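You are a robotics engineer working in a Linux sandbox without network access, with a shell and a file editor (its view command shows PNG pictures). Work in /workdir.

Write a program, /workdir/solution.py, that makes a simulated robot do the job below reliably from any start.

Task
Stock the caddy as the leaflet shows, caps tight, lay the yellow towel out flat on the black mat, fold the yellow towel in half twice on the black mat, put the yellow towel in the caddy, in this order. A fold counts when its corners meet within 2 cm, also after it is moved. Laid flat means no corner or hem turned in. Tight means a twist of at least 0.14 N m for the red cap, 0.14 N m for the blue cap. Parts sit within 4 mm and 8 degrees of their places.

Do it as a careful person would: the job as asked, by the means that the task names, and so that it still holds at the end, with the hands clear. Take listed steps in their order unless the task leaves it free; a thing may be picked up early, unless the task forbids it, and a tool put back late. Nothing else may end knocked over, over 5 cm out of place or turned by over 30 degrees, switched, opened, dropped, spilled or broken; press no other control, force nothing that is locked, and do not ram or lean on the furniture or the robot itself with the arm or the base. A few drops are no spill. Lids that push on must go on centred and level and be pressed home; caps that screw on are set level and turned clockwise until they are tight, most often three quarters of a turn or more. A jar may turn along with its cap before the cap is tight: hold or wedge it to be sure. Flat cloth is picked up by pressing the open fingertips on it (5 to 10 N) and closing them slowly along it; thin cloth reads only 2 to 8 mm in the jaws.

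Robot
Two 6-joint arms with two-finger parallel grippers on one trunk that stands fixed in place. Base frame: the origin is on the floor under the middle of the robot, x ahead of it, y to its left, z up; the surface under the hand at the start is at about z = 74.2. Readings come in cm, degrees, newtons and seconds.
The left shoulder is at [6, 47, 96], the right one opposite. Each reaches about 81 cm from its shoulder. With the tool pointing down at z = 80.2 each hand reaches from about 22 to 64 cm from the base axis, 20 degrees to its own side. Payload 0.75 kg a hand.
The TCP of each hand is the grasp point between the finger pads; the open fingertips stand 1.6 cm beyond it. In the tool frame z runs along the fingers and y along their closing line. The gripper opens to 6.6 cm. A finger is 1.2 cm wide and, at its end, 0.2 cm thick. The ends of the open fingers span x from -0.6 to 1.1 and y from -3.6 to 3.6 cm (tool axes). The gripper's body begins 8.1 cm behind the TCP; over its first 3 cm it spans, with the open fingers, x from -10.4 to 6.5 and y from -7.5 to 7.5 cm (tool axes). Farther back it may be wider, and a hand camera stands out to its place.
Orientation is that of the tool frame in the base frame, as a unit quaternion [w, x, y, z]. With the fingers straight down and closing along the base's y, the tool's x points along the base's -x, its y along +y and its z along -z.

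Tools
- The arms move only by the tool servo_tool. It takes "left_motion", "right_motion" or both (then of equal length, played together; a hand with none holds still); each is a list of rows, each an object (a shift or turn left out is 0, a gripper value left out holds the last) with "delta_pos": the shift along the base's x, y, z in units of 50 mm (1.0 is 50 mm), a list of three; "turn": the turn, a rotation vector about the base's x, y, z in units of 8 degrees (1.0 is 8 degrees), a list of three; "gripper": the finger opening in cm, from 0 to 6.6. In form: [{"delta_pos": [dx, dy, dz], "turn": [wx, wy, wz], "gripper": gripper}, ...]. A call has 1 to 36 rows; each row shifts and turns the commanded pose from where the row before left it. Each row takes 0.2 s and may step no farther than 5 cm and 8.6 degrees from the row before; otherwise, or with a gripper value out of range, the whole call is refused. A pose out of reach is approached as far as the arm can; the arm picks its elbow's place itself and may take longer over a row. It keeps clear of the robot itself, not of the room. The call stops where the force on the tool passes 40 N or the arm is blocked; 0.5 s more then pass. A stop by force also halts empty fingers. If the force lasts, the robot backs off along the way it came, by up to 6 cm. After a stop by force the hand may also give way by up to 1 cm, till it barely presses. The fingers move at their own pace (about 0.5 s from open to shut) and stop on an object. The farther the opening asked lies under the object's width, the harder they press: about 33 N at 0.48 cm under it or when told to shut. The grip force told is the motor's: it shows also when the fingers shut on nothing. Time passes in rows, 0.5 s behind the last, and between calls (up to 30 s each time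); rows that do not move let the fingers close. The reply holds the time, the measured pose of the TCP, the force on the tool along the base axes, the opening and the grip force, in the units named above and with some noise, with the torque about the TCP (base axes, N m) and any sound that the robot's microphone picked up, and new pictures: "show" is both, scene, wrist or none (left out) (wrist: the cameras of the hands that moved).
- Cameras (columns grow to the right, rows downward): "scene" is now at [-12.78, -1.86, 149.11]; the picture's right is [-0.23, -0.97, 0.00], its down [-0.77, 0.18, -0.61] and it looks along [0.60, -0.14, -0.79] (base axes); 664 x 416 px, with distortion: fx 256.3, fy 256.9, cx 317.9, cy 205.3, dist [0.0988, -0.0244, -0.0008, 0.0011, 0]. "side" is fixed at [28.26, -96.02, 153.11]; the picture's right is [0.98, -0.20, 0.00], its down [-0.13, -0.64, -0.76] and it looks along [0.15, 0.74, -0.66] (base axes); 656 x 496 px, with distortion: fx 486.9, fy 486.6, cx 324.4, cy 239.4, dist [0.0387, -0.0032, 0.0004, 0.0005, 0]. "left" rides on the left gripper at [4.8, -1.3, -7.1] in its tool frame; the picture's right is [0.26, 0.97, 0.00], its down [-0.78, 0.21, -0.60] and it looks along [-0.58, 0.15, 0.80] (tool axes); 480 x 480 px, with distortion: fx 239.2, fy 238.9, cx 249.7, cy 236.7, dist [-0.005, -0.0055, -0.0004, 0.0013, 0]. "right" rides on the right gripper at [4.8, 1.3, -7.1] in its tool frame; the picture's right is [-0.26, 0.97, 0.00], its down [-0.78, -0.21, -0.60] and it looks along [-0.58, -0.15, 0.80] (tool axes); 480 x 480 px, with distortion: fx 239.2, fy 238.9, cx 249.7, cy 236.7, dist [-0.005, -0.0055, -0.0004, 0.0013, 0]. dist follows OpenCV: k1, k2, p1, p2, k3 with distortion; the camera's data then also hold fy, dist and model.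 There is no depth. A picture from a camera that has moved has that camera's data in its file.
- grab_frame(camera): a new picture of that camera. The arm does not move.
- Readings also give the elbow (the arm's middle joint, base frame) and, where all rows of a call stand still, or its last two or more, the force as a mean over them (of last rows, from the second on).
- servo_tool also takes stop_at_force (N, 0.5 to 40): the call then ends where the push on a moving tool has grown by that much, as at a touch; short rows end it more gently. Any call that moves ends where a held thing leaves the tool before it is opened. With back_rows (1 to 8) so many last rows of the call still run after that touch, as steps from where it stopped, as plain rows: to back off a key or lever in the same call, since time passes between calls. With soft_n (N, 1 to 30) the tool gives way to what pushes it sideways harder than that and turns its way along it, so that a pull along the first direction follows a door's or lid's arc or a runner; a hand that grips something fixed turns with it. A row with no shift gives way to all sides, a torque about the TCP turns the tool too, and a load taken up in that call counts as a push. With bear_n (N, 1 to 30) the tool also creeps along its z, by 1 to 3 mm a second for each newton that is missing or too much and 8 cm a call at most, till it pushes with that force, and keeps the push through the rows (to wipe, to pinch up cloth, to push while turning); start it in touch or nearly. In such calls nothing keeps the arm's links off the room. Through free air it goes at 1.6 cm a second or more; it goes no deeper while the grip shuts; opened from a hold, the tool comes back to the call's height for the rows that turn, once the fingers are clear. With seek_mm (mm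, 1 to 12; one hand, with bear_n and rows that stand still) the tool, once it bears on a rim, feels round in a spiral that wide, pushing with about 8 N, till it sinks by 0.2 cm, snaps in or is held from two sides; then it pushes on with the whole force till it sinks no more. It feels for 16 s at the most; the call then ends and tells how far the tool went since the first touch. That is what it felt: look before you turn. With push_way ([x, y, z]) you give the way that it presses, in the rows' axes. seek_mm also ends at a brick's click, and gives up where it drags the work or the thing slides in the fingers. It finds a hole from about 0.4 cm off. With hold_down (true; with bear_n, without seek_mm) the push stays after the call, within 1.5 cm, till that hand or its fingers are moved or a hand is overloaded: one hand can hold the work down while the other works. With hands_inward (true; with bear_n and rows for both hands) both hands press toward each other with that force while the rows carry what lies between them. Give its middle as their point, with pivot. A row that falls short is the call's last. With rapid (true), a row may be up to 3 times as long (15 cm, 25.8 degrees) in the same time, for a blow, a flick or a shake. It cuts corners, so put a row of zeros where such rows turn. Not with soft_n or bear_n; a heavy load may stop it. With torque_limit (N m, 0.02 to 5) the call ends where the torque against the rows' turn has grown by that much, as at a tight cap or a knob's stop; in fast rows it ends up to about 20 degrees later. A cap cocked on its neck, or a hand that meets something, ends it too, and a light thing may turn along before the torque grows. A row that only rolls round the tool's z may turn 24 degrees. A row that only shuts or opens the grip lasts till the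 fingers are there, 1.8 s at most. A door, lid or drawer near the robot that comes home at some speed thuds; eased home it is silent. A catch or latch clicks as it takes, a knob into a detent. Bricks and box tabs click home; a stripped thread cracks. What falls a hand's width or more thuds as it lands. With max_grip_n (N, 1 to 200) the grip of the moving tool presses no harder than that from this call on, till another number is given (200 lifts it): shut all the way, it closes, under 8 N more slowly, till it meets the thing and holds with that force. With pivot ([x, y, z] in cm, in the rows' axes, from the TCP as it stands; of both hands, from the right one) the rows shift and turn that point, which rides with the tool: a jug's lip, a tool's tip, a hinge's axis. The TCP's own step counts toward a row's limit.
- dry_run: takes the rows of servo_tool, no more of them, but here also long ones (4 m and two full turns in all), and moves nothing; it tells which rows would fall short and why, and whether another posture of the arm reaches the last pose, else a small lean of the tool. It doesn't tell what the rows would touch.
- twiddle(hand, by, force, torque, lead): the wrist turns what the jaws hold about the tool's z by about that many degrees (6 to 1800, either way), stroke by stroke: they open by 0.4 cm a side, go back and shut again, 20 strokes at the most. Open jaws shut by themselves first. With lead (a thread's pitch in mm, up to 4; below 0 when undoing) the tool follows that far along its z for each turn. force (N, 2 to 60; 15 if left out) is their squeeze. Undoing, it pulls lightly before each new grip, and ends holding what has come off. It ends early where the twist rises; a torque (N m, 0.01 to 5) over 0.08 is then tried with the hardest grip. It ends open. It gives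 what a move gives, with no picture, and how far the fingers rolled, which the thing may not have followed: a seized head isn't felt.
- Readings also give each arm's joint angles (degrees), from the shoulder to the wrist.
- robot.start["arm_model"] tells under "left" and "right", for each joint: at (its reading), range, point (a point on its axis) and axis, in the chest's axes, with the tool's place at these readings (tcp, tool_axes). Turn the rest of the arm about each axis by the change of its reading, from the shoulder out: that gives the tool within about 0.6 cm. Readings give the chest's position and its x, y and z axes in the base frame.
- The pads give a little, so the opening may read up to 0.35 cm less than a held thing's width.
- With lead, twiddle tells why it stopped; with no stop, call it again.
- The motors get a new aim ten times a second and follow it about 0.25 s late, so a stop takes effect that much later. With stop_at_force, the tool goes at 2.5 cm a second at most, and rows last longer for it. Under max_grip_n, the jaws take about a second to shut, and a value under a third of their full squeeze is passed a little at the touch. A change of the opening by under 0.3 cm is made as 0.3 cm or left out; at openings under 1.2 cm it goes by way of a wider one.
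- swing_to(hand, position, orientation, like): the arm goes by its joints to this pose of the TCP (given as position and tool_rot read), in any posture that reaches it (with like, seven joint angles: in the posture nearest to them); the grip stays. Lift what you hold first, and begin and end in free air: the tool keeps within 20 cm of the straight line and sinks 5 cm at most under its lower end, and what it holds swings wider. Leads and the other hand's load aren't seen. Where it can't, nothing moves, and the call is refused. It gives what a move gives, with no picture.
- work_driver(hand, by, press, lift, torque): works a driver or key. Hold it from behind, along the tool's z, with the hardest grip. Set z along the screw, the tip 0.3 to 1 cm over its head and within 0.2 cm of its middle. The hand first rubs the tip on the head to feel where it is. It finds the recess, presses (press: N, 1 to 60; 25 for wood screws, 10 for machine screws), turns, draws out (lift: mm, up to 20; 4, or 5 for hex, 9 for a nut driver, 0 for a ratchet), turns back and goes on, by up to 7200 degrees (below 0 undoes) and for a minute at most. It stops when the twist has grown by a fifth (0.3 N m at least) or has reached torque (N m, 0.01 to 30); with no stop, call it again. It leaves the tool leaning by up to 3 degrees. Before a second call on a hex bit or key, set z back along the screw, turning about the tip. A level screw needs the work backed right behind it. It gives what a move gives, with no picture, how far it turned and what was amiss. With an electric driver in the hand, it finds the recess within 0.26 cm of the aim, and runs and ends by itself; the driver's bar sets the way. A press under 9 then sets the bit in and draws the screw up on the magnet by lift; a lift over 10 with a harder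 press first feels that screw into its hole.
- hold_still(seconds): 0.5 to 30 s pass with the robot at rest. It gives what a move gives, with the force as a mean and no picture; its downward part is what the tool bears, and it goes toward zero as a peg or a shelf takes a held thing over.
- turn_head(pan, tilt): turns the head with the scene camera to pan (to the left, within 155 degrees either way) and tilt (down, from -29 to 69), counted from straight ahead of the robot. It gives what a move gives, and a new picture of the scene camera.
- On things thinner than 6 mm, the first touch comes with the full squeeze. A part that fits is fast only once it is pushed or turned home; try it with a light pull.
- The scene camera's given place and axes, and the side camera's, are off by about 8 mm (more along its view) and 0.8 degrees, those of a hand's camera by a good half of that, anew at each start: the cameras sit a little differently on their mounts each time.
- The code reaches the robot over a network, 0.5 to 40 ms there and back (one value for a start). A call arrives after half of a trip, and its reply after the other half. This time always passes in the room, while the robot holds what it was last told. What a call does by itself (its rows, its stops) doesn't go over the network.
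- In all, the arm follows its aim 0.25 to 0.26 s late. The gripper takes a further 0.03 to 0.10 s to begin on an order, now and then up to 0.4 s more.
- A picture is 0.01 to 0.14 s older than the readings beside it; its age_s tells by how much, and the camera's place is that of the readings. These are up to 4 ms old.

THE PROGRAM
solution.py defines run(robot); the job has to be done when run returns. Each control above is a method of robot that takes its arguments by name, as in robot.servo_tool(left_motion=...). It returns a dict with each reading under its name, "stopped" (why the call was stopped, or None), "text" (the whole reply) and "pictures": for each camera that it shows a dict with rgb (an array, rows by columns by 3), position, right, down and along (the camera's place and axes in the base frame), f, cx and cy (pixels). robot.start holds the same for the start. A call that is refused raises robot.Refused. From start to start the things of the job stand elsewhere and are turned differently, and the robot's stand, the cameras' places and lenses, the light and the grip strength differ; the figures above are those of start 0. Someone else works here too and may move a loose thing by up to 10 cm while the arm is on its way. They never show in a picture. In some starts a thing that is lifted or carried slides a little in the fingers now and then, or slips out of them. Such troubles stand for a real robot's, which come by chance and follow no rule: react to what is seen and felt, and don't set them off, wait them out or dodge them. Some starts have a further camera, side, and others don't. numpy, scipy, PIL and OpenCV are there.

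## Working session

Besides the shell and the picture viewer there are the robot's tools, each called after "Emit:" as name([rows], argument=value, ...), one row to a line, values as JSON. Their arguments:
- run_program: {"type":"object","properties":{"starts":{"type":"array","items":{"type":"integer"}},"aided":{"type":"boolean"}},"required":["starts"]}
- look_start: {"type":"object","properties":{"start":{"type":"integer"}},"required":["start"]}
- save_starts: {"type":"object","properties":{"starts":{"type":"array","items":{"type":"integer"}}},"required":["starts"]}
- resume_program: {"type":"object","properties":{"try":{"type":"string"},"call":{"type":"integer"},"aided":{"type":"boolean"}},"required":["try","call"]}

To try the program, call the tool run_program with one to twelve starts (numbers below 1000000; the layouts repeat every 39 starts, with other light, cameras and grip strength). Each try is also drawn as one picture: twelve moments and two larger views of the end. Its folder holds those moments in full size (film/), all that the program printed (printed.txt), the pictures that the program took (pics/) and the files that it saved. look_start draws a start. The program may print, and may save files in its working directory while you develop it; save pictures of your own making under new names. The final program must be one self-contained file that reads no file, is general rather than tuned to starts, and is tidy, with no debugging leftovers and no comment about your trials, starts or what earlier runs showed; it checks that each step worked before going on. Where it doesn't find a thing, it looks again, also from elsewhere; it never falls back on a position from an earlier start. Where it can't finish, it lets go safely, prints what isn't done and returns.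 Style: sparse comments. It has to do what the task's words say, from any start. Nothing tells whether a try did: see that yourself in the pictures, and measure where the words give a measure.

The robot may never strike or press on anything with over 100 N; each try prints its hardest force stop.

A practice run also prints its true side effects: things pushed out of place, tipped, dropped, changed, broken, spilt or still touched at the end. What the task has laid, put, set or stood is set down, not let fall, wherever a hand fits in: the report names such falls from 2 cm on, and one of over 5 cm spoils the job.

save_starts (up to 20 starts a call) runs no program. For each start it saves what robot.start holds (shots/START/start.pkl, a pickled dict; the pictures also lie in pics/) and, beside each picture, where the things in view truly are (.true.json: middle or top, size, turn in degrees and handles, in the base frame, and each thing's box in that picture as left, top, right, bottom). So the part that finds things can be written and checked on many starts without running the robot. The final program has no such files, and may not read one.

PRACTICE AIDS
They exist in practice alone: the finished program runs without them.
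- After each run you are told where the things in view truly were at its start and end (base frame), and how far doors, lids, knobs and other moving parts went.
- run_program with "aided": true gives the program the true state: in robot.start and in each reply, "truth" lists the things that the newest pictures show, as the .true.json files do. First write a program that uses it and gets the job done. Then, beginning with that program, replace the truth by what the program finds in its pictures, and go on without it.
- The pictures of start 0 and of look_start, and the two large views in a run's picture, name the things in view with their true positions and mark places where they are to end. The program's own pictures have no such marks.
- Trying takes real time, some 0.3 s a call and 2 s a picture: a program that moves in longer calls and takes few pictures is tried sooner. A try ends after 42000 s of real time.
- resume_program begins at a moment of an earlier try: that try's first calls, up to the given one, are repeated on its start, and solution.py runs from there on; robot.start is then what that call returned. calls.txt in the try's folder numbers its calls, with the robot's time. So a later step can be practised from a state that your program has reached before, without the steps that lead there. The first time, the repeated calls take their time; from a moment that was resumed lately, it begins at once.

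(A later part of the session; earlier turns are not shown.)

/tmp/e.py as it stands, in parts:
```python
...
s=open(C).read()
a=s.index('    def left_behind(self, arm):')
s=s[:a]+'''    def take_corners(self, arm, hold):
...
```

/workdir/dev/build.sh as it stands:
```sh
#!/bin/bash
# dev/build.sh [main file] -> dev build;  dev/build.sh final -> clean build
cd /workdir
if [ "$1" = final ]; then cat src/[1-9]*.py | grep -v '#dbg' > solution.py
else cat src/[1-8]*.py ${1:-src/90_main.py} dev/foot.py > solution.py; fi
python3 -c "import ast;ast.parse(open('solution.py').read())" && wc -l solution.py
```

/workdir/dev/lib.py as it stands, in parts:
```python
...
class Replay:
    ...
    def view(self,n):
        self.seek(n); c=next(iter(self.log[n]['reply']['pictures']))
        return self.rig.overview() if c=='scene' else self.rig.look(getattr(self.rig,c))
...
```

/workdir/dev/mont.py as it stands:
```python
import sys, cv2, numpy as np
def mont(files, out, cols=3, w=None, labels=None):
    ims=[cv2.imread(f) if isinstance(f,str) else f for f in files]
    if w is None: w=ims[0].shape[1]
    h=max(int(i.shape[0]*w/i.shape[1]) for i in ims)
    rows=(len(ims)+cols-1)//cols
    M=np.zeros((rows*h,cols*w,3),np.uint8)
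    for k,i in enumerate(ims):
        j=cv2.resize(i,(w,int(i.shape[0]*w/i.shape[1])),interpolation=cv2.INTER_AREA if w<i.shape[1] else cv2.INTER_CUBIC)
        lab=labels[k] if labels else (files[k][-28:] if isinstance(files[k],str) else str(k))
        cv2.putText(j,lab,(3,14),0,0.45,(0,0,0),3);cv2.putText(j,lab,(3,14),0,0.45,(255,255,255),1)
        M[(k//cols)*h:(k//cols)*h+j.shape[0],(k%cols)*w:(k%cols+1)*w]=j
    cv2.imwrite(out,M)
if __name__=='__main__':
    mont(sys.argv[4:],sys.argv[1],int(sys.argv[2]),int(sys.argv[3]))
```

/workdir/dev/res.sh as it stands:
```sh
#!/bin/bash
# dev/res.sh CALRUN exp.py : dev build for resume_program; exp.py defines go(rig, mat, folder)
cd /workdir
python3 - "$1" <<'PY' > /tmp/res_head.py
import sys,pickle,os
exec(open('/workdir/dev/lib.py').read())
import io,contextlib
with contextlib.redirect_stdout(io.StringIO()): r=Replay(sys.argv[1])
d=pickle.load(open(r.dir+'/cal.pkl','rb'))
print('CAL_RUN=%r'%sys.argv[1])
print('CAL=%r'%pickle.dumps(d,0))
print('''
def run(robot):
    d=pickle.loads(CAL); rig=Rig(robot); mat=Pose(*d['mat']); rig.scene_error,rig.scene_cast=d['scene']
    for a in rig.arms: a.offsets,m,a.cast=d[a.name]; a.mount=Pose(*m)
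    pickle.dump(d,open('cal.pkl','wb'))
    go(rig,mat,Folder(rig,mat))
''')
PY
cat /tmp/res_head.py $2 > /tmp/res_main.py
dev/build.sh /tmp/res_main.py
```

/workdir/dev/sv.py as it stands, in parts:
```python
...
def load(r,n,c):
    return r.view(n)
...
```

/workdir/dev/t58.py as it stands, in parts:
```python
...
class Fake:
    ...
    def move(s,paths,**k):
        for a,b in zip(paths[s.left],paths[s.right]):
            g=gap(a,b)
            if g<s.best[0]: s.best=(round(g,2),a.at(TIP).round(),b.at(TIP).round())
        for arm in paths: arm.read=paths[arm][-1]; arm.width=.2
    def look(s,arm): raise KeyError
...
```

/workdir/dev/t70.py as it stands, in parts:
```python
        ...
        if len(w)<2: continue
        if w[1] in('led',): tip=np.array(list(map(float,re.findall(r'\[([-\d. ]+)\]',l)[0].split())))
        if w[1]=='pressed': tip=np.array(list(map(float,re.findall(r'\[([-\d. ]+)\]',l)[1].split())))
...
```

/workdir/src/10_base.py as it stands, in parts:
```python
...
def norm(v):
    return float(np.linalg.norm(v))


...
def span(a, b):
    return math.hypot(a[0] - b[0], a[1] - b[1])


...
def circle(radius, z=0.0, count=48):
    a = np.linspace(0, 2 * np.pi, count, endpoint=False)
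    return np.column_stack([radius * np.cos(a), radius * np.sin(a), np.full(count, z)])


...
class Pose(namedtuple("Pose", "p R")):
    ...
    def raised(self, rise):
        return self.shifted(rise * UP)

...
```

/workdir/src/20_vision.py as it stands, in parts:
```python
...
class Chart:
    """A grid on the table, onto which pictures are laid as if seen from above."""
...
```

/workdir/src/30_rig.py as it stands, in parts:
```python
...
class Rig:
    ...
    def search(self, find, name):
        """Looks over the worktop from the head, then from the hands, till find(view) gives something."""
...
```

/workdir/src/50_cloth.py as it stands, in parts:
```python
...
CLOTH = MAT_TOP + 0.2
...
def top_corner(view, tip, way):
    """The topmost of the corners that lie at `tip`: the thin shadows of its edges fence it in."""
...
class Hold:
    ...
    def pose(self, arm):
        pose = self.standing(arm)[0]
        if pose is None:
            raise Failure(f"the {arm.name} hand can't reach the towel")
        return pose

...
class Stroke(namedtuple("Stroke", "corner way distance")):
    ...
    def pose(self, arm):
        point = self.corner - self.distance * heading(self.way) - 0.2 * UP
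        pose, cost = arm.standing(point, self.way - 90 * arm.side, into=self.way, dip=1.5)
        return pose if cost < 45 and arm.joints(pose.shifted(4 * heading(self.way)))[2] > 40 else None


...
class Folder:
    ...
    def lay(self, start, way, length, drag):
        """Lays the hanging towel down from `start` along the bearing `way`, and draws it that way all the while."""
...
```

```bash
cd /workdir; cat > dev/t73.py <<'E'
import sys,re,json,glob,numpy as np,itertools
def own(l):
    m=re.search(r'own (\[\[.*\]\])',l); return np.array(json.loads(m.group(1))) if m else None
f=lambda v:'(%4.1f %4.1f)'%(v[0],v[1])
for d in sorted(glob.glob(f'runs/{sys.argv[1]}_start*'),key=lambda s:int(s.split('start')[1])):
    if len(sys.argv)>2 and d.split('start')[1] not in sys.argv[2:]: continue
    L=open(d+'/notes.txt').read().split('\n'); ends=[i for i,l in enumerate(L) if ' ends ' in l]
    for e,nxt in zip(ends,ends[1:]+[len(L)]):
        nx=[i for i in range(e,len(L)) if '@survey' in L[i]][0]
        c=own(L[nx]); o=np.argsort(c[:,0]); near,far=o[:2],o[2:]
        ov=own(L[max(i for i in range(e) if '@over' in L[i])]); key=lambda k:ov[k,2]
        near=sorted(near,key=key); far=sorted(far,key=key); order=[far[0],far[1],near[1],near[0]]
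        c=c[order]; print(d[5:],'strip',f(c[1]-c[0]),f(c[2]-c[3])); seen=False; n=0
        for l in L[nx+1:nxt]:
            w=l.split()
            if len(w)<2 or w[1][0]!='@': continue
            if w[1]=='@freed' and w[2]=='right': seen=True
            if not seen or w[1] not in('@freed','@patted','@survey','@stowed','@ironed') or (w[1]=='@freed' and w[2]=='left'): continue
            c=own(l)[order]; sp=max(np.linalg.norm((a-b)[:2]) for a,b in itertools.combinations(c,2))
            if w[1]=='@survey' and n: continue
            n+=w[1]=='@survey'
            print(f'    {w[1]:8} {sp:.1f} L2-L1 {f(c[1]-c[0])} L3-L4 {f(c[2]-c[3])} L4-L1 {f(c[3]-c[0])} z',np.round(c[:,2]-74,1))
E
python3 dev/t73.py 048
```

```text
048_start3 strip (-0.5  0.1) ( 0.4  0.2)
    @freed   4.1 L2-L1 (-2.0 -1.4) L3-L4 ( 1.0  0.0) L4-L1 (-0.3  1.7) z [0.3 0.6 1.7 2.4]
    @patted  4.2 L2-L1 (-2.1 -1.4) L3-L4 ( 0.9  0.2) L4-L1 (-0.1  1.5) z [0.3 0.5 1.7 1.1]
    @survey  4.2 L2-L1 (-2.1 -1.4) L3-L4 ( 0.9  0.2) L4-L1 (-0.1  1.5) z [0.3 0.5 1.7 1.1]
    @freed   2.1 L2-L1 ( 0.1 -1.2) L3-L4 ( 0.7 -0.2) L4-L1 ( 1.0  0.3) z [0.7 1.4 0.5 2.8]
    @patted  3.4 L2-L1 (-0.7 -2.0) L3-L4 ( 0.9  1.0) L4-L1 ( 0.7 -0.5) z [0.6 1.1 0.5 1.6]
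    @stowed  3.4 L2-L1 (-0.7 -2.0) L3-L4 ( 0.9  1.0) L4-L1 ( 0.7 -0.5) z [0.6 1.1 0.5 1.6]
048_start7 strip ( 0.0  0.9) ( 0.2 -0.5)
    @freed   1.6 L2-L1 (-0.2  0.4) L3-L4 ( 1.2 -0.5) L4-L1 (-0.6  1.5) z [0.3 1.  2.3 2.8]
    @patted  1.5 L2-L1 (-0.1  0.5) L3-L4 ( 1.3 -0.5) L4-L1 (-0.4  1.4) z [0.3 0.9 1.2 1.1]
    @survey  1.5 L2-L1 (-0.1  0.5) L3-L4 ( 1.3 -0.5) L4-L1 (-0.4  1.4) z [0.3 0.9 1.2 1.1]
    @freed   2.1 L2-L1 ( 0.5 -0.3) L3-L4 ( 1.4  0.6) L4-L1 ( 0.7 -1.0) z [1.  3.1 2.3 4.1]
    @patted  3.0 L2-L1 ( 1.2 -0.5) L3-L4 ( 1.3  0.7) L4-L1 ( 1.7 -1.1) z [0.6 1.2 0.7 1.4]
    @stowed  3.0 L2-L1 ( 1.2 -0.5) L3-L4 ( 1.3  0.7) L4-L1 ( 1.7 -1.1) z [0.6 1.2 0.7 1.4]
048_start8 strip (-0.1  0.6) ( 0.3  0.6)
    @freed   3.6 L2-L1 ( 0.1  0.6) L3-L4 ( 1.3 -0.8) L4-L1 (-1.2  3.4) z [0.3 0.7 2.2 3.3]
    @patted  3.4 L2-L1 ( 0.1  0.6) L3-L4 ( 1.3 -0.9) L4-L1 (-1.0  3.3) z [0.3 0.7 1.9 3.1]
    @survey  3.4 L2-L1 ( 0.1  0.6) L3-L4 ( 1.3 -0.9) L4-L1 (-1.0  3.3) z [0.3 0.7 1.9 3.1]
    @freed   2.4 L2-L1 (-0.4 -0.4) L3-L4 ( 2.0  0.2) L4-L1 (-1.9  1.4) z [0.5 2.7 3.  3.7]
    @patted  2.4 L2-L1 (-0.4 -0.4) L3-L4 ( 1.9  0.0) L4-L1 (-2.0  1.3) z [0.5 1.9 2.6 3.2]
    @stowed  2.4 L2-L1 (-0.4 -0.4) L3-L4 ( 1.9  0.0) L4-L1 (-2.0  1.3) z [0.5 1.9 2.6 3.2]
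048_start12 strip (-0.5 -0.4) (-1.2  0.5)
    @freed   3.4 L2-L1 (-0.4 -0.4) L3-L4 ( 0.6 -0.9) L4-L1 (-1.9  2.6) z [1.1 1.  4.1 4.8]
    @patted  3.3 L2-L1 (-0.6 -0.3) L3-L4 ( 0.5 -0.1) L4-L1 (-2.3  2.3) z [0.9 0.8 2.3 3.5]
    @survey  3.3 L2-L1 (-0.6 -0.3) L3-L4 ( 0.5 -0.1) L4-L1 (-2.3  2.3) z [0.9 0.8 2.3 3.5]
    @freed   11.7 L2-L1 ( 0.8  0.7) L3-L4 (10.1 -1.8) L4-L1 (-10.3  4.4) z [1.  0.5 3.1 2.7]
    @patted  11.7 L2-L1 ( 0.7  0.7) L3-L4 (10.4 -1.9) L4-L1 (-10.4  4.4) z [1.  0.5 2.9 2.6]
    @freed   24.5 L2-L1 ( 0.2  0.0) L3-L4 (18.8 -12.6) L4-L1 (-20.4 13.2) z [1.2 1.4 4.4 0.1]
    @patted  24.6 L2-L1 ( 0.4 -0.1) L3-L4 (18.9 -12.2) L4-L1 (-20.5 12.8) z [1.4 1.5 3.9 0.1]
    @stowed  24.6 L2-L1 ( 0.4 -0.1) L3-L4 (18.9 -12.2) L4-L1 (-20.5 12.8) z [1.4 1.5 3.9 0.1]
048_start14 strip (-0.5  0.7) (-0.3 -0.2)
    @freed   2.6 L2-L1 (-0.1  0.8) L3-L4 ( 0.2 -0.2) L4-L1 (-0.6  2.5) z [0.7 0.6 0.8 1.5]
    @patted  2.6 L2-L1 (-0.1  0.8) L3-L4 ( 0.2 -0.3) L4-L1 (-0.6  2.5) z [0.6 0.6 0.7 0.9]
    @survey  2.6 L2-L1 (-0.1  0.8) L3-L4 ( 0.2 -0.3) L4-L1 (-0.6  2.5) z [0.6 0.6 0.7 0.9]
    @freed   2.0 L2-L1 ( 0.4  0.7) L3-L4 ( 0.9  0.1) L4-L1 (-0.8  1.8) z [1.3 1.9 2.8 2.9]
    @patted  1.9 L2-L1 ( 0.4  0.8) L3-L4 ( 1.0  0.1) L4-L1 (-0.9  1.7) z [0.5 0.6 1.6 1.7]
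    @stowed  1.9 L2-L1 ( 0.4  0.8) L3-L4 ( 1.0  0.1) L4-L1 (-0.9  1.7) z [0.5 0.6 1.6 1.7]
048_start15 strip (-1.1  0.3) ( 0.4  0.4)
    @freed   3.1 L2-L1 (-0.2  0.5) L3-L4 ( 1.1 -2.2) L4-L1 (-1.6  2.6) z [0.3 1.2 1.2 2.5]
    @patted  3.0 L2-L1 (-0.2  0.4) L3-L4 ( 0.6 -2.3) L4-L1 (-1.4  2.6) z [0.3 1.1 0.9 2.2]
    @survey  3.0 L2-L1 (-0.2  0.4) L3-L4 ( 0.6 -2.3) L4-L1 (-1.4  2.6) z [0.3 1.1 0.9 2.2]
    @freed   2.3 L2-L1 (-1.5 -0.6) L3-L4 ( 0.7 -2.0) L4-L1 (-1.5  1.7) z [0.5 1.4 1.8 3.4]
    @patted  2.3 L2-L1 (-1.6 -0.9) L3-L4 ( 0.1 -2.0) L4-L1 (-1.3  1.4) z [0.5 1.  0.9 2.2]
    @stowed  2.3 L2-L1 (-1.6 -0.9) L3-L4 ( 0.1 -2.0) L4-L1 (-1.3  1.4) z [0.5 1.  0.9 2.2]
048_start16 strip (-1.4 -0.1) ( 0.4 -1.0)
    @freed   10.1 L2-L1 (-1.7  0.0) L3-L4 (-1.3 -1.7) L4-L1 (-6.8  7.5) z [0.3 0.6 5.6 3.7]
    @patted  10.1 L2-L1 (-1.7 -0.1) L3-L4 (-1.3 -1.7) L4-L1 (-6.8  7.5) z [0.3 0.6 5.5 3.7]
    @survey  10.1 L2-L1 (-1.7 -0.1) L3-L4 (-1.3 -1.7) L4-L1 (-6.8  7.5) z [0.3 0.6 5.5 3.7]
    @freed   27.3 L2-L1 (-1.3  0.3) L3-L4 (-2.1 -0.1) L4-L1 (-15.9 20.6) z [0.5 1.  0.6 1.2]
    @patted  27.3 L2-L1 (-0.9  0.1) L3-L4 (-2.1 -0.1) L4-L1 (-15.8 20.7) z [0.5 0.5 0.6 1.2]
    @stowed  27.3 L2-L1 (-0.9  0.1) L3-L4 (-2.1 -0.1) L4-L1 (-15.8 20.7) z [0.5 0.5 0.6 1.2]
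048_start17 strip (-0.6 -3.1) (-0.4 -0.7)
    @freed   3.4 L2-L1 (-1.0 -3.3) L3-L4 ( 1.1  0.6) L4-L1 (-1.4 -0.9) z [1.  0.6 2.9 2.6]
    @patted  3.7 L2-L1 (-1.1 -3.5) L3-L4 ( 1.1 -0.1) L4-L1 (-1.0 -1.1) z [1.1 0.3 2.4 1.9]
    @survey  3.7 L2-L1 (-1.1 -3.5) L3-L4 ( 1.1 -0.1) L4-L1 (-1.0 -1.1) z [1.1 0.3 2.4 1.9]
    @freed   36.3 L2-L1 (-18.4 -17.1) L3-L4 (14.4 -16.3) L4-L1 (-21.9 -19.2) z [0.3 2.3 2.3 0.1]
    @patted  36.2 L2-L1 (-18.4 -17.1) L3-L4 (13.4 -16.0) L4-L1 (-21.9 -19.2) z [0.3 2.3 2.5 0.1]
    @stowed  36.2 L2-L1 (-18.4 -17.1) L3-L4 (13.4 -16.0) L4-L1 (-21.9 -19.2) z [0.3 2.3 2.5 0.1]
048_start28 strip (-0.9 -2.0) (-0.3 -2.4)
    @freed   6.7 L2-L1 (-3.5 -3.9) L3-L4 ( 3.5 -2.7) L4-L1 (-3.0  2.8) z [0.6 0.5 1.4 2.1]
    @patted  6.7 L2-L1 (-3.6 -3.9) L3-L4 ( 3.6 -2.7) L4-L1 (-3.0  2.8) z [0.6 0.5 1.1 2.1]
    @survey  6.7 L2-L1 (-3.6 -3.9) L3-L4 ( 3.6 -2.7) L4-L1 (-3.0  2.8) z [0.6 0.5 1.1 2.1]
048_start30 strip ( 0.1  0.1) ( 1.0  0.3)
    @freed   3.5 L2-L1 ( 0.3  0.2) L3-L4 ( 0.7  0.6) L4-L1 (-1.6  2.8) z [0.7 1.1 4.2 6. ]
    @patted  3.8 L2-L1 ( 0.3  0.1) L3-L4 ( 1.9  2.2) L4-L1 (-2.6  1.5) z [0.8 0.9 2.5 3.4]
    @survey  3.8 L2-L1 ( 0.3  0.1) L3-L4 ( 1.9  2.2) L4-L1 (-2.6  1.5) z [0.8 0.9 2.5 3.4]
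    @freed   2.1 L2-L1 ( 0.3 -0.3) L3-L4 ( 0.6  1.4) L4-L1 ( 0.9 -1.9) z [0.5 0.6 2.2 2.7]
    @patted  2.4 L2-L1 ( 0.5 -0.6) L3-L4 ( 0.8  1.4) L4-L1 ( 0.9 -2.2) z [0.5 0.6 1.4 1.7]
    @stowed  2.4 L2-L1 ( 0.5 -0.6) L3-L4 ( 0.8  1.4) L4-L1 ( 0.9 -2.2) z [0.5 0.6 1.4 1.7]
048_start31 strip (-1.4  1.0) (-0.4  0.5)
    @freed   6.0 L2-L1 (-1.1  1.1) L3-L4 ( 6.0 -0.1) L4-L1 (-3.3  1.5) z [0.3 0.5 1.6 3.6]
    @patted  5.8 L2-L1 (-1.2  1.1) L3-L4 ( 5.8 -0.3) L4-L1 (-3.1  1.5) z [0.3 0.5 1.1 3.7]
    @survey  5.8 L2-L1 (-1.2  1.1) L3-L4 ( 5.8 -0.3) L4-L1 (-3.1  1.5) z [0.3 0.5 1.1 3.7]
    @freed   3.3 L2-L1 (-2.0  0.6) L3-L4 ( 3.2 -0.6) L4-L1 (-2.9 -0.5) z [0.5 1.4 0.6 5.2]
    @patted  2.5 L2-L1 (-2.2  0.3) L3-L4 ( 2.3  0.2) L4-L1 (-2.3 -1.0) z [0.5 0.7 0.8 2.7]
    @stowed  2.5 L2-L1 (-2.2  0.3) L3-L4 ( 2.3  0.2) L4-L1 (-2.3 -1.0) z [0.5 0.7 0.8 2.7]
```

```bash
cd /workdir; cat > dev/e28.py <<'E'
def go(rig, mat, f):
    import time
    print(time.time())
    rig.look(rig.right); rig.move({rig.right: [rig.right.pose.raised(3)]}); rig.look(rig.right)
    print(time.time())
E
dev/res.sh 051_start4 dev/e28.py
```

```text
1812 solution.py
```

Emit:
resume_program(try="051_start4", call=571, aided=true)

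```text
start 4: the program ran to its end; ended at 727 s after 3 calls; force stops 0; side effects: none; picture: runs/057_start4/film.png
truly, at the start (base frame, cm): red sample bottle middle [33.3, 25.0, 78.3], turned 37.0 degrees; blue sample bottle middle [41.6, 32.3, 78.3], turned -90.0 degrees; red cap middle [46.0, 18.0, 74.8], turned -131.0 degrees; blue cap middle [33.6, 36.6, 74.8], turned -18.0 degrees; yellow towel middle [57.4, 28.3, 76.0], its own corners [[51.9, 26.6, 74.1], [56.5, 15.9, 74.7], [59.7, 19.6, 74.9], [55.7, 43.0, 75.0]], 19% lying open; black mat top [44.5, -8.0, 74.2], turned -90.0 degrees; caddy top [38.0, -44.5, 74.4], turned -90.0 degrees
truly, at the end (base frame, cm): red sample bottle middle [52.7, -38.6, 78.7], turned 157.0 degrees; blue sample bottle middle [52.8, -50.3, 78.7], turned -8.0 degrees; red cap middle [52.7, -38.6, 82.5], turned -14.0 degrees; blue cap middle [52.8, -50.3, 82.5], turned 63.0 degrees; yellow towel middle [43.3, -12.1, 74.7], its own corners [[50.3, -20.2, 74.8], [50.3, -19.1, 74.3], [49.5, -19.4, 74.4], [52.0, -20.8, 75.1]], 28% lying open; black mat top [44.5, -8.0, 74.2], turned -90.0 degrees; caddy top [38.2, -44.5, 74.4], turned -90.0 degrees; caddy middle [41.7, -44.5, 75.8], turned -90.0 degrees
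1798630366.0638218
1798630370.1237261
```

Emit:
resume_program(try="051_start4", call=571, aided=true)

```text
start 4: the program ran to its end; ended at 727 s after 3 calls; force stops 0; side effects: none; picture: runs/058_start4/film.png
truly, at the start (base frame, cm): red sample bottle middle [33.3, 25.0, 78.3], turned 37.0 degrees; blue sample bottle middle [41.6, 32.3, 78.3], turned -90.0 degrees; red cap middle [46.0, 18.0, 74.8], turned -131.0 degrees; blue cap middle [33.6, 36.6, 74.8], turned -18.0 degrees; yellow towel middle [57.4, 28.3, 76.0], its own corners [[51.9, 26.6, 74.1], [56.5, 15.9, 74.7], [59.7, 19.6, 74.9], [55.7, 43.0, 75.0]], 19% lying open; black mat top [44.5, -8.0, 74.2], turned -90.0 degrees; caddy top [38.0, -44.5, 74.4], turned -90.0 degrees
truly, at the end (base frame, cm): red sample bottle middle [52.7, -38.6, 78.7], turned 157.0 degrees; blue sample bottle middle [52.8, -50.3, 78.7], turned -8.0 degrees; red cap middle [52.7, -38.6, 82.5], turned -14.0 degrees; blue cap middle [52.8, -50.3, 82.5], turned 63.0 degrees; yellow towel middle [43.3, -12.1, 74.7], its own corners [[50.3, -20.2, 74.8], [50.3, -19.1, 74.3], [49.5, -19.4, 74.4], [52.0, -20.8, 75.1]], 28% lying open; black mat top [44.5, -8.0, 74.2], turned -90.0 degrees; caddy top [38.2, -44.5, 74.4], turned -90.0 degrees; caddy middle [41.7, -44.5, 75.8], turned -90.0 degrees
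1798630440.0283427
1798630444.111066
```

```bash
cd /workdir; cat > dev/t74.py <<'E'
import sys,glob,pickle
for d in sorted(glob.glob(f'runs/{sys.argv[1]}_start*'),key=lambda s:int(s.split('start')[1])):
    LOG=pickle.load(open(d+'/log.pkl','rb')); L=[l.split() for l in open(d+'/notes.txt').read().split('\n') if len(l.split())>1]
    t=lambda k:(LOG[k]['real']-LOG[0]['real'])/60
    def first(tag,last=False):
        k=[int(w[0]) for w in L if w[1]==tag and w[0].isdigit()]
        return (k[-1] if last else k[0]) if k else None
    pics=sum(e['call']=='grab_frame' for e in LOG)
    print(d[5:],' '.join(f'{n}={t(k):.0f}' for n,k in (('stock',first('@survey')),('flat',first('judged',True)),('fold1',first('ends')),('creased',first('@creased')),('end2',first('@end')),('total',len(LOG)-1)) if k),'calls',len(LOG),'pics',pics,'states',sum(w[1]=='judged' for w in L))
E
python3 dev/t74.py 051; python3 dev/t74.py 048; grep -E "judged|state|FAIL|LATE" runs/051_start33/notes.txt | cut -c1-150
```

```text
051_start1 stock=17 flat=60 fold1=65 creased=74 total=87 calls 757 pics 221 states 5
051_start2 stock=18 flat=64 fold1=68 creased=76 end2=91 total=114 calls 913 pics 254 states 5
051_start4 stock=19 flat=46 fold1=49 creased=56 end2=60 total=86 calls 666 pics 178 states 3
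051_start5 stock=18 flat=46 fold1=49 creased=57 end2=61 total=88 calls 675 pics 183 states 3
051_start9 stock=18 flat=44 fold1=47 creased=54 end2=58 total=59 calls 544 pics 150 states 3
051_start10 stock=18 flat=69 fold1=73 creased=81 end2=89 total=110 calls 839 pics 224 states 4
051_start20 stock=16 flat=42 fold1=46 creased=52 end2=57 total=87 calls 657 pics 171 states 3
051_start21 stock=20 flat=57 fold1=65 creased=74 end2=80 total=104 calls 758 pics 205 states 3
051_start26 stock=19 flat=48 fold1=51 creased=57 end2=61 total=91 calls 708 pics 187 states 3
051_start27 stock=17 flat=44 fold1=48 creased=54 end2=59 total=81 calls 651 pics 178 states 3
051_start29 stock=17 flat=69 fold1=73 creased=81 end2=88 total=109 calls 838 pics 230 states 4
051_start33 stock=19 flat=89 total=89 calls 670 pics 183 states 4
048_start3 stock=18 flat=40 fold1=43 end2=52 total=63 calls 556 pics 159 states 3
048_start7 stock=18 flat=42 fold1=44 end2=52 total=63 calls 581 pics 163 states 3
048_start8 stock=17 flat=40 fold1=43 end2=51 total=62 calls 559 pics 159 states 3
048_start12 stock=18 flat=37 fold1=41 end2=50 total=65 calls 602 pics 169 states 3
048_start13 stock=19 flat=95 total=95 calls 782 pics 212 states 5
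048_start14 stock=18 flat=41 fold1=44 end2=52 total=63 calls 598 pics 168 states 3
048_start15 stock=18 flat=78 fold1=81 end2=88 total=101 calls 872 pics 262 states 8
048_start16 stock=18 flat=71 fold1=74 end2=83 total=95 calls 820 pics 245 states 7
048_start17 stock=19 flat=51 fold1=55 end2=63 total=72 calls 643 pics 185 states 4
048_start28 stock=18 flat=53 fold1=56 end2=64 total=67 calls 631 pics 177 states 4
048_start30 stock=19 flat=55 fold1=58 end2=65 total=75 calls 704 pics 212 states 6
048_start31 stock=17 flat=42 fold1=45 end2=53 total=63 calls 568 pics 164 states 3
272 state 212.19 -25.97 [23.47 4.14 24.25 4.12] 4.62 False 367.10 [52.75 18.75] [56.50 17.00] [62.50 40.50] [58.50 41.50]
272 judged False False 0 0
395 state 715.56 -6.34 [22.16 28.88 25.81 28.52] 2.10 False 526.30 [34.50 -11.00] [63.25 -13.75] [67.25 11.75] [38.75 10.75]
395 judged False False 0 0
495 state 842.56 1.19 [22.26 32.02 27.78 30.30] 1.90 False 656.70 [34.50 -12.00] [66.50 -13.25] [65.25 14.50] [35.25 10.25]
529 state 832.69 -2.60 [21.59 31.89 26.82 31.83] 1.36 False 703.40 [33.25 -9.50] [65.00 -12.50] [67.00 14.25] [35.25 12.00]
529 judged False False 0 0
632 state 991.94 0.00 [30.01 30.28 29.00 29.59] 1.79 False 833.90 [34.75 -12.75] [65.00 -14.00] [65.00 15.00] [35.50 17.25]
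668 state 1004.38 -3.81 [31.02 31.02 28.03 31.50] 1.24 False 868.60 [34.00 -12.75] [65.00 -13.75] [66.25 14.25] [35.00 18.25]
668 judged True False 1.30 0.36
668 LATE
668 FAIL the towel doesn't come to lie flat
```

```bash
cd /workdir; for s in 1 2 4 5 9 10 20 21 26 27 29; do echo "== $s"; awk '/@creased/{f=1} f&&/ (sweep|squeeze|grip|pressed) /{print} /@end /{if(f)exit}' runs/051_start$s/notes.txt | cut -c1-110 | head -12 | grep -v pressed | tr '\n' ';' | cut -c1-420; echo; done
```

```text
== 1
673 sweep 0.18 anchor slid [-0.05 0.53 0.04] ;674 squeeze 24.90 25.20;676 grip [3.24 2.50 0.00] 0.18 25.10;693 sweep 6.59 anchor slid [0.94 -0.21 -0.03] ;704 sweep 0.18 anchor slid [-0.34 0.43 -0.05] ;705 squeeze 24.90 25.10;707 grip [3.90 2.58 0.00] 0.18 24.90;722 sweep 6.59 anchor slid [0.66 -0.13 -0.08] ;

== 2
676 sweep 0.85 anchor slid [-0.02 0.54 -0.01] ;677 squeeze 18.70 18.90;679 grip [3.49 2.58 0.00] 0.85 19.60;695 sweep 6.60 anchor slid [0.71 -0.05 0.01] ;706 sweep 3.45 anchor slid [-0.02 0.09 0.01] stopped in row 6 (right hand): the force on the tool passed ;707 squeeze 0.00 33.20;709 grip [4.18 2.48 0.00] 0.82 33.30;725 sweep 6.60 anchor slid [0.20 0.03 -0.00] ;

== 4
515 sweep 0.39 anchor slid [-0.34 0.46 -0.00] ;516 squeeze 4.50 4.60;518 grip [3.26 2.62 0.00] 0.24 29.90;531 sweep 0.24 anchor slid [-0.93 -0.99 0.18] ;532 squeeze 29.50 30.00;534 grip [2.58 -1.29 0.00] 0.24 29.70;

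== 5
513 sweep 0.31 anchor slid [-0.29 0.26 0.04] ;514 squeeze 33.10 33.20;516 grip [3.37 2.59 0.00] 0.29 33.40;529 sweep 0.19 anchor slid [-0.53 -0.72 0.05] ;530 squeeze 33.20 32.50;532 grip [2.36 -0.97 0.00] 0.17 32.80;

== 9
516 sweep 0.89 anchor slid [0.22 0.41 0.00] ;517 squeeze 15.90 15.30;519 grip [3.23 2.42 0.00] 0.24 23.10;532 sweep 0.34 anchor slid [-0.64 -0.56 -0.01] ;533 squeeze 9.60 9.70;535 grip [2.31 -0.99 0.00] 0.21 7.10;

== 10
675 sweep 0.33 anchor slid [0.22 0.57 0.13] ;676 squeeze 31.30 31.00;678 grip [3.32 2.75 0.00] 0.33 31.00;691 sweep 0.30 anchor slid [0.09 -0.69 0.28] ;692 squeeze 11.80 12.60;694 grip [2.49 -1.17 0.00] 0.22 9.60;

== 20
484 sweep 0.46 anchor slid [-0.03 0.24 0.00] ;485 squeeze 4.20 4.20;487 grip [3.23 2.77 0.00] 0.28 22.40;500 sweep 0.28 anchor slid [-0.62 -0.52 0.03] ;501 squeeze 3.70 3.30;503 grip [2.39 -1.00 0.00] 0.25 2.70;

== 21
607 sweep 0.34 anchor slid [-0.12 0.54 0.03] ;608 squeeze 3.20 3.60;610 grip [3.28 2.54 0.00] 0.34 3.10;623 sweep 0.27 anchor slid [-0.54 -0.67 0.07] ;624 squeeze 8.90 9.30;626 grip [2.39 -1.23 0.00] 0.27 8.50;

== 26
530 sweep 0.51 anchor slid [0.18 0.53 -0.00] ;531 squeeze 5.00 5.30;533 grip [3.36 2.71 0.00] 0.27 33.20;546 sweep 0.27 anchor slid [-0.63 -0.73 0.02] ;547 squeeze 7.00 6.40;549 grip [2.35 -1.12 0.00] 0.27 5.50;

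== 27
500 sweep 0.24 anchor slid [-0.26 0.53 0.04] ;501 squeeze 33.50 32.30;503 grip [3.30 2.65 0.00] 0.24 33.00;516 sweep 0.26 anchor slid [-0.45 -0.60 0.02] ;517 squeeze 32.50 33.00;519 grip [2.54 -1.33 0.00] 0.24 32.90;

== 29
686 sweep 0.24 anchor slid [-0.27 0.69 0.05] ;687 squeeze 32.90 32.90;689 grip [3.55 2.94 0.00] 0.24 32.60;702 sweep 0.33 anchor slid [-0.60 -0.76 0.07] ;703 squeeze 9.10 9.60;705 grip [2.64 -1.14 0.00] 0.26 6.80;
```

```bash
cd /workdir
cat dev/lib.py; cat dev/t67.py | head -50; cat dev/t63.py
```

```text
import sys, glob, pickle, json, os
sys.path.insert(0,'/workdir/dev')
from mont import mont
for _f in sorted(glob.glob('/workdir/src/[1-8]*.py')):
    exec(compile(open(_f).read(),_f,'exec'))
np.set_printoptions(suppress=True,precision=2,linewidth=200)
def rawpose(p): return Pose(np.array(p['position'],float),Rotation.from_matrix(np.column_stack([p['right'],p['down'],p['along']])).as_matrix())
def rawview(p): return View(p,rawpose(p),colour_cast(p['rgb']))
def shot(s): return pickle.load(open(f'/workdir/shots/{s}/start.pkl','rb'))
def truths(s,c='scene'): return {t['name']:t for t in json.load(open(f'/workdir/shots/{s}/pics/000_{c}.true.json'))['things']}
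def show(v): return np.ascontiguousarray(np.clip(v.rgb[...,::-1],0,255).astype(np.uint8))
def dots(im,px,col=(0,255,255),r=1):
    for a in np.asarray(px).reshape(-1,2):
        if abs(a).max()<5000: cv2.circle(im,(int(a[0]*16),int(a[1]*16)),r*12,col,-1,cv2.LINE_AA,4)
    return im
_run_=None
def run(robot): pass
exec(compile(open('/workdir/dev/foot.py').read(),'foot','exec'))
ECHO=True
class Replay:
    Refused=RuntimeError
    def __init__(self,name,quiet=True):
        global ECHO
        self.dir=f'/workdir/runs/{name}'; self.log=pickle.load(open(self.dir+'/log.pkl','rb')); self.n=0
        self.files={}
        for c in('left','right','scene','side'):
            ns=[n for n,e in enumerate(self.log) if c in e['reply']['pictures']]; fs=sorted(glob.glob(f'{self.dir}/pics/*_{c}.png'),key=lambda f:int(os.path.basename(f).split('_')[0]))
            assert len(ns)==len(fs),(c,len(ns),len(fs))
            for n,f in zip(ns,fs): self.files[n,c]=f
        self.start=self.reply(0); TRUTH.clear(); LOG.append({})
        self.rig=Rig(self); ECHO=not quiet
        f=self.dir+'/cal.pkl'
        if os.path.exists(f):
            d=pickle.load(open(f,'rb')); self.mat=Pose(*d['mat']); self.rig.scene_error,self.rig.scene_cast=d['scene']
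            for a in self.rig.arms: a.offsets,m,a.cast=d[a.name]; a.mount=Pose(*m)
        else:
            self.mat=self.rig.calibrate(); d={'mat':tuple(self.mat),'scene':(self.rig.scene_error,self.rig.scene_cast)}
            for a in self.rig.arms: d[a.name]=(a.offsets,tuple(a.mount),a.cast)
            pickle.dump(d,open(f,'wb'))
        ECHO=True
    def reply(self,n):
        r=dict(self.log[n]['reply']); r['pictures']={c:{**p,'rgb':np.ascontiguousarray(cv2.imread(self.files[n,c])[...,::-1])} for c,p in r['pictures'].items()}
        for t in r.get('truth') or []: TRUTH[t['name']]=t
        return r
    def __getattr__(self,name):
        def call(**k):
            self.n+=1; LOG.append({}); return self.reply(self.n)
        return call
    def seek(self,n):
        """state just before call n"""
        k=n-1
        while 'left_position' not in self.log[k]['reply']: k-=1
        self.rig.note(self.log[k]['reply']); self.n=n-1
        for e in self.log[:n]:
            for t in e['reply'].get('truth') or []: TRUTH[t['name']]=t
    def view(self,n):
        self.seek(n); c=next(iter(self.log[n]['reply']['pictures']))
        return self.rig.overview() if c=='scene' else self.rig.look(getattr(self.rig,c))
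    def grabs(self,cam=None): return [n for n,e in enumerate(self.log) if e['call']=='grab_frame' and cam in(None,e['args']['camera'])]
def draw(v,edges,col=(0,255,255),im=None):
    im=show(v) if im is None else im
    for e in edges: dots(im,e[2],col)
    return im
def crops(run,items,cols=4,size=(400,300)):
    r=Replay(run); ims=[]
    for it in items:
        n,box=(it,None) if isinstance(it,int) else it
        (c,f),=[(c,f) for (k,c),f in r.files.items() if k==n]
        im=cv2.imread(f); box=box or {'scene':(220,160,480,355),'side':(150,130,470,370)}.get(c,(0,0,480,360))
        im=cv2.resize(im[box[1]:box[3],box[0]:box[2]],size,interpolation=cv2.INTER_CUBIC); cv2.putText(im,f'{n} {c}',(4,14),0,.5,(255,255,255),1); ims.append(im)
    ims+=[0*ims[0]]*(-len(ims)%cols)
    cv2.imwrite('/workdir/v/a.png',np.vstack([np.hstack(ims[i:i+cols]) for i in range(0,len(ims),cols)]))
import pickle,cv2,numpy as np,sys
S=pickle.load(open('/workdir/v/stacks.pkl','rb')); ims=[]; C=.05
thr=float(sys.argv[1]); R=int(sys.argv[2])
for o in S:
    im=o['im']; yel=(im[...,1]-im[...,0])>0.3*np.median((im[...,1]-im[...,0])[(im[...,1]-im[...,0])>40])
    g=np.log(im[...,1]+im[...,2]+8)
    e=0
    for blur in ((4,1),(1,4)):
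        f=cv2.GaussianBlur(g,(0,0),sigmaX=blur[0],sigmaY=blur[1])
        size=(int(sys.argv[3]),1) if blur[0]==1 else (1,int(sys.argv[3]))
        e=np.maximum(e,cv2.morphologyEx(f,cv2.MORPH_BLACKHAT,np.ones(size[::-1],np.uint8)))
    free=((e<thr)&yel).astype(np.uint8)
    k=cv2.getStructuringElement(cv2.MORPH_ELLIPSE,(2*R+1,)*2)
    core=cv2.erode(free,k); n,lab=cv2.connectedComponents(core)
    X,Y=np.meshgrid(o['low'][0]+C*np.arange(g.shape[0]),o['low'][1]+C*np.arange(g.shape[1]),indexing='ij')
    seed=(np.hypot(X-o['tip'][0]+6.5,Y-o['tip'][1]-6.5)<2.5)&(lab>0)
    top=cv2.dilate((lab==np.bincount(lab[seed]).argmax()).astype(np.uint8),k)>0
    i=np.argmax(np.where(top,X-Y,-1e9)); t=np.array([X.flat[i],Y.flat[i]])
    m=np.median(g[yel]); v=np.clip((np.exp(g-m)-0.45)*330,0,255).astype(np.uint8); v=cv2.cvtColor(v,cv2.COLOR_GRAY2BGR); v[top,0]//=2
    v=np.ascontiguousarray(v[::-1,::-1]); H=v.shape[0]; px=lambda q:(int(H-1-(q[1]-o['low'][1])/C),int(H-1-(q[0]-o['low'][0])/C))
    for p in o['true']:
        q=o['cam']+(p-o['cam'])*(74.7-o['cam'][2])/(p[2]-o['cam'][2]); cv2.circle(v,px(q),3,(0,0,255) if p[2]<75.3 else (255,0,0),-1)
    cv2.circle(v,px(t),5,(0,200,0),2)
    cv2.putText(v,f"{o['name'][:3]}_{o['name'][9:]}:{o['n']}",(3,12),0,.42,(0,255,255),1); ims.append(cv2.resize(v,(240,240)))
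ims+=[0*ims[0]]*(-len(ims)%6)
cv2.imwrite('/workdir/v/a.png',np.vstack([np.hstack(ims[i:i+6]) for i in range(0,len(ims),6)]))
# usage: t63.py RUN tag:k,tag:k starts... : k-th snap with the tag after the last "@end" note ('find' = look before)
exec(open('/workdir/dev/lib.py').read())
fs=[];lab=[]
for s in sys.argv[3:]:
    r=Replay(f'{sys.argv[1]}_start{s}'); L=[l.split() for l in open(r.dir+'/notes.txt') if l.split()[0].isdigit()]
    k=next(i for i,w in enumerate(L) if w[1]=='@'+os.environ.get('FROM','end'))
    for tag in sys.argv[2].split(','):
        t,j=tag.split(':'); ws=[w for w in L[k:] if w[1]==t]; w=ws[int(j)] if len(ws)>int(j) else None
        c=[(n,c) for (n,c) in r.files if w and n==int(w[0])]
        fs.append(r.files[c[0]] if c else fs[-1]); lab.append(f'{s} {t} {w and w[0]}')
mont(fs,'v/a.png',int(os.environ.get('COLS',len(sys.argv[2].split(',')))),int(os.environ.get('W',320)),lab)
```

```bash
cd /workdir; cat > dev/t75.py <<'E'
# in-flight look at the far corners: outline, top corner vs truth
exec(open('/workdir/dev/lib.py').read())
import re
ims=[]
for name in sys.argv[1:]:
    r=Replay(name); L=[l for l in open(r.dir+'/notes.txt') if l.split()[0].isdigit()]
    ks=[i for i,l in enumerate(L) if l.split()[1]=='@end']
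    if not ks: continue
    l=L[ks[0]]; n=int(l.split()[0]); mark=np.array(list(map(float,re.findall(r'\[([-\d. ]+)\]',l)[0].split())))
    c=np.array(json.loads(re.search(r'own (\[\[.*\]\])',l).group(1))); c=c[np.argsort([span(p,mark) for p in c])[:2]]; c=c[np.argsort(c[:,2])]
    v=r.view(n)
    try: t=top_corner(v,mark,135)
    except Failure: t=mark*np.nan
    print(name,'mark-L1',(mark-c[0])[:2],'L2-L1',(c[1]-c[0])[:2],'top-L2',(t-c[1])[:2],'z',c[:,2]-74,'cam',v.pose.p-mark)
    ch=Chart(mark-[11,5,0],mark+[4,10,0],0.05); im=np.dstack([ch.lay(v,v.rgb[...,k],CLOTH+.3) for k in (2,1,0)]); im=np.ascontiguousarray(np.clip(im*1.2,0,255).astype(np.uint8)[::-1,::-1]); H=im.shape[0]
    px=lambda q:(int(im.shape[1]-1-(q[1]-ch.low[1])/.05),int(H-1-(q[0]-ch.low[0])/.05))
    for p,col in ((c[0],(0,0,255)),(c[1],(255,0,0))): cv2.circle(im,px(p),3,col,-1)
    if t[0]==t[0]: cv2.circle(im,px(t),6,(0,200,0),2)
    cv2.circle(im,px(mark),6,(255,255,255),1); cv2.putText(im,name,(3,12),0,.45,(0,255,255),1); ims.append(cv2.resize(im,(260,260)))
ims+=[0*ims[0]]*(-len(ims)%7)
cv2.imwrite('/workdir/v/a.png',np.vstack([np.hstack(ims[i:i+7]) for i in range(0,len(ims),7)]))
E
python3 dev/t75.py $(cd runs; ls -d 048_start* 051_start*) 2>&1 | grep -v '^[0-9]* \(mount\|cal\)'
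```

```text
048_start12 mark-L1 [1.02 0.19] L2-L1 [0.4 0.4] top-L2 [-0.32 -0.02] z [1.  1.1] cam [-14.83  -2.99  14.44]
048_start14 mark-L1 [0.58 0.65] L2-L1 [-0.3  0.7] top-L2 [0.19 0.94] z [0.7 0.7] cam [-15.84  -1.94  14.49]
048_start15 mark-L1 [0.95 0.35] L2-L1 [-0.4  0.6] top-L2 [0.41 0.24] z [0.3 1.3] cam [-14.85  -3.19  14.77]
048_start16 mark-L1 [0.21 0.  ] L2-L1 [-1.7  0. ] top-L2 [ 0.97 -0.06] z [0.3 0.6] cam [-14.32  -3.8   14.6 ]
048_start17 mark-L1 [2.14 0.32] L2-L1 [1.  3.2] top-L2 [-1.05 -2.79] z [0.4 1. ] cam [-15.39  -2.21  14.96]
048_start28 mark-L1 [4.24 3.98] L2-L1 [3.5 3.9] top-L2 [-3.35 -2.18] z [0.5 0.6] cam [-16.87  -4.13  14.71]
048_start3 mark-L1 [-0.31  0.97] L2-L1 [-2.  -1.3] top-L2 [0.9  1.31] z [0.3 0.8] cam [-14.37  -3.43  15.29]
048_start30 mark-L1 [1.25 0.14] L2-L1 [0.3 0.1] top-L2 [-4.64  5.63] z [0.7 0.9] cam [-15.26  -2.17  14.63]
048_start31 mark-L1 [0.34 0.95] L2-L1 [-1.2  1.3] top-L2 [0.45 0.64] z [0.3 0.5] cam [-14.45  -2.74  15.25]
048_start7 mark-L1 [ 0.46 -0.21] L2-L1 [-0.1  0.4] top-L2 [-0.33 -0.47] z [0.3 1. ] cam [-15.62  -2.97  14.82]
048_start8 mark-L1 [2.43 1.44] L2-L1 [0.1 0.6] top-L2 [1.39 1.23] z [0.3 0.7] cam [-16.39  -3.74  14.69]
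051_start10 mark-L1 [ 0.96 -1.62] L2-L1 [-2.2 -1.9] top-L2 [2.22 1.42] z [0.3 1.4] cam [-10.15  -4.68   9.94]
051_start2 mark-L1 [3.53 2.43] L2-L1 [2.6 3.1] top-L2 [0.29 1.17] z [0.3 1. ] cam [-10.44  -3.05   9.97]
051_start20 mark-L1 [0.91 0.31] L2-L1 [0. 0.] top-L2 [0.62 0.75] z [0.3 1.2] cam [-9.29 -4.94 10.55]
051_start21 mark-L1 [0.99 0.7 ] L2-L1 [-0.2  0.9] top-L2 [0.7  0.79] z [0.3 1.1] cam [-10.39  -5.1    9.89]
051_start26 mark-L1 [ 1.08 -0.06] L2-L1 [-0.9 -0.2] top-L2 [1.34 0.98] z [0.3 0.7] cam [-9.07 -3.67  9.45]
051_start27 mark-L1 [0.14 0.1 ] L2-L1 [-0.9 -0.2] top-L2 [0.5  0.69] z [0.6 0.8] cam [-10.27  -5.57  10.06]
051_start29 mark-L1 [ 2.31 -0.2 ] L2-L1 [0.2 0.3] top-L2 [1.32 0.39] z [1.6 1.7] cam [-9.32 -4.69  9.63]
051_start4 mark-L1 [ 0.29 -0.24] L2-L1 [-0.9 -0.2] top-L2 [0.7  0.85] z [0.4 0.8] cam [-10.07  -4.31   9.98]
051_start5 mark-L1 [ 0.05 -0.25] L2-L1 [-0.1  0.3] top-L2 [-0.59  0.34] z [0.3 1. ] cam [-9.4  -3.64  9.16]
051_start9 mark-L1 [ 0.07 -0.72] L2-L1 [-1.5 -0.6] top-L2 [0.98 0.62] z [0.3 0.8] cam [-9.75 -3.64 10.31]
```

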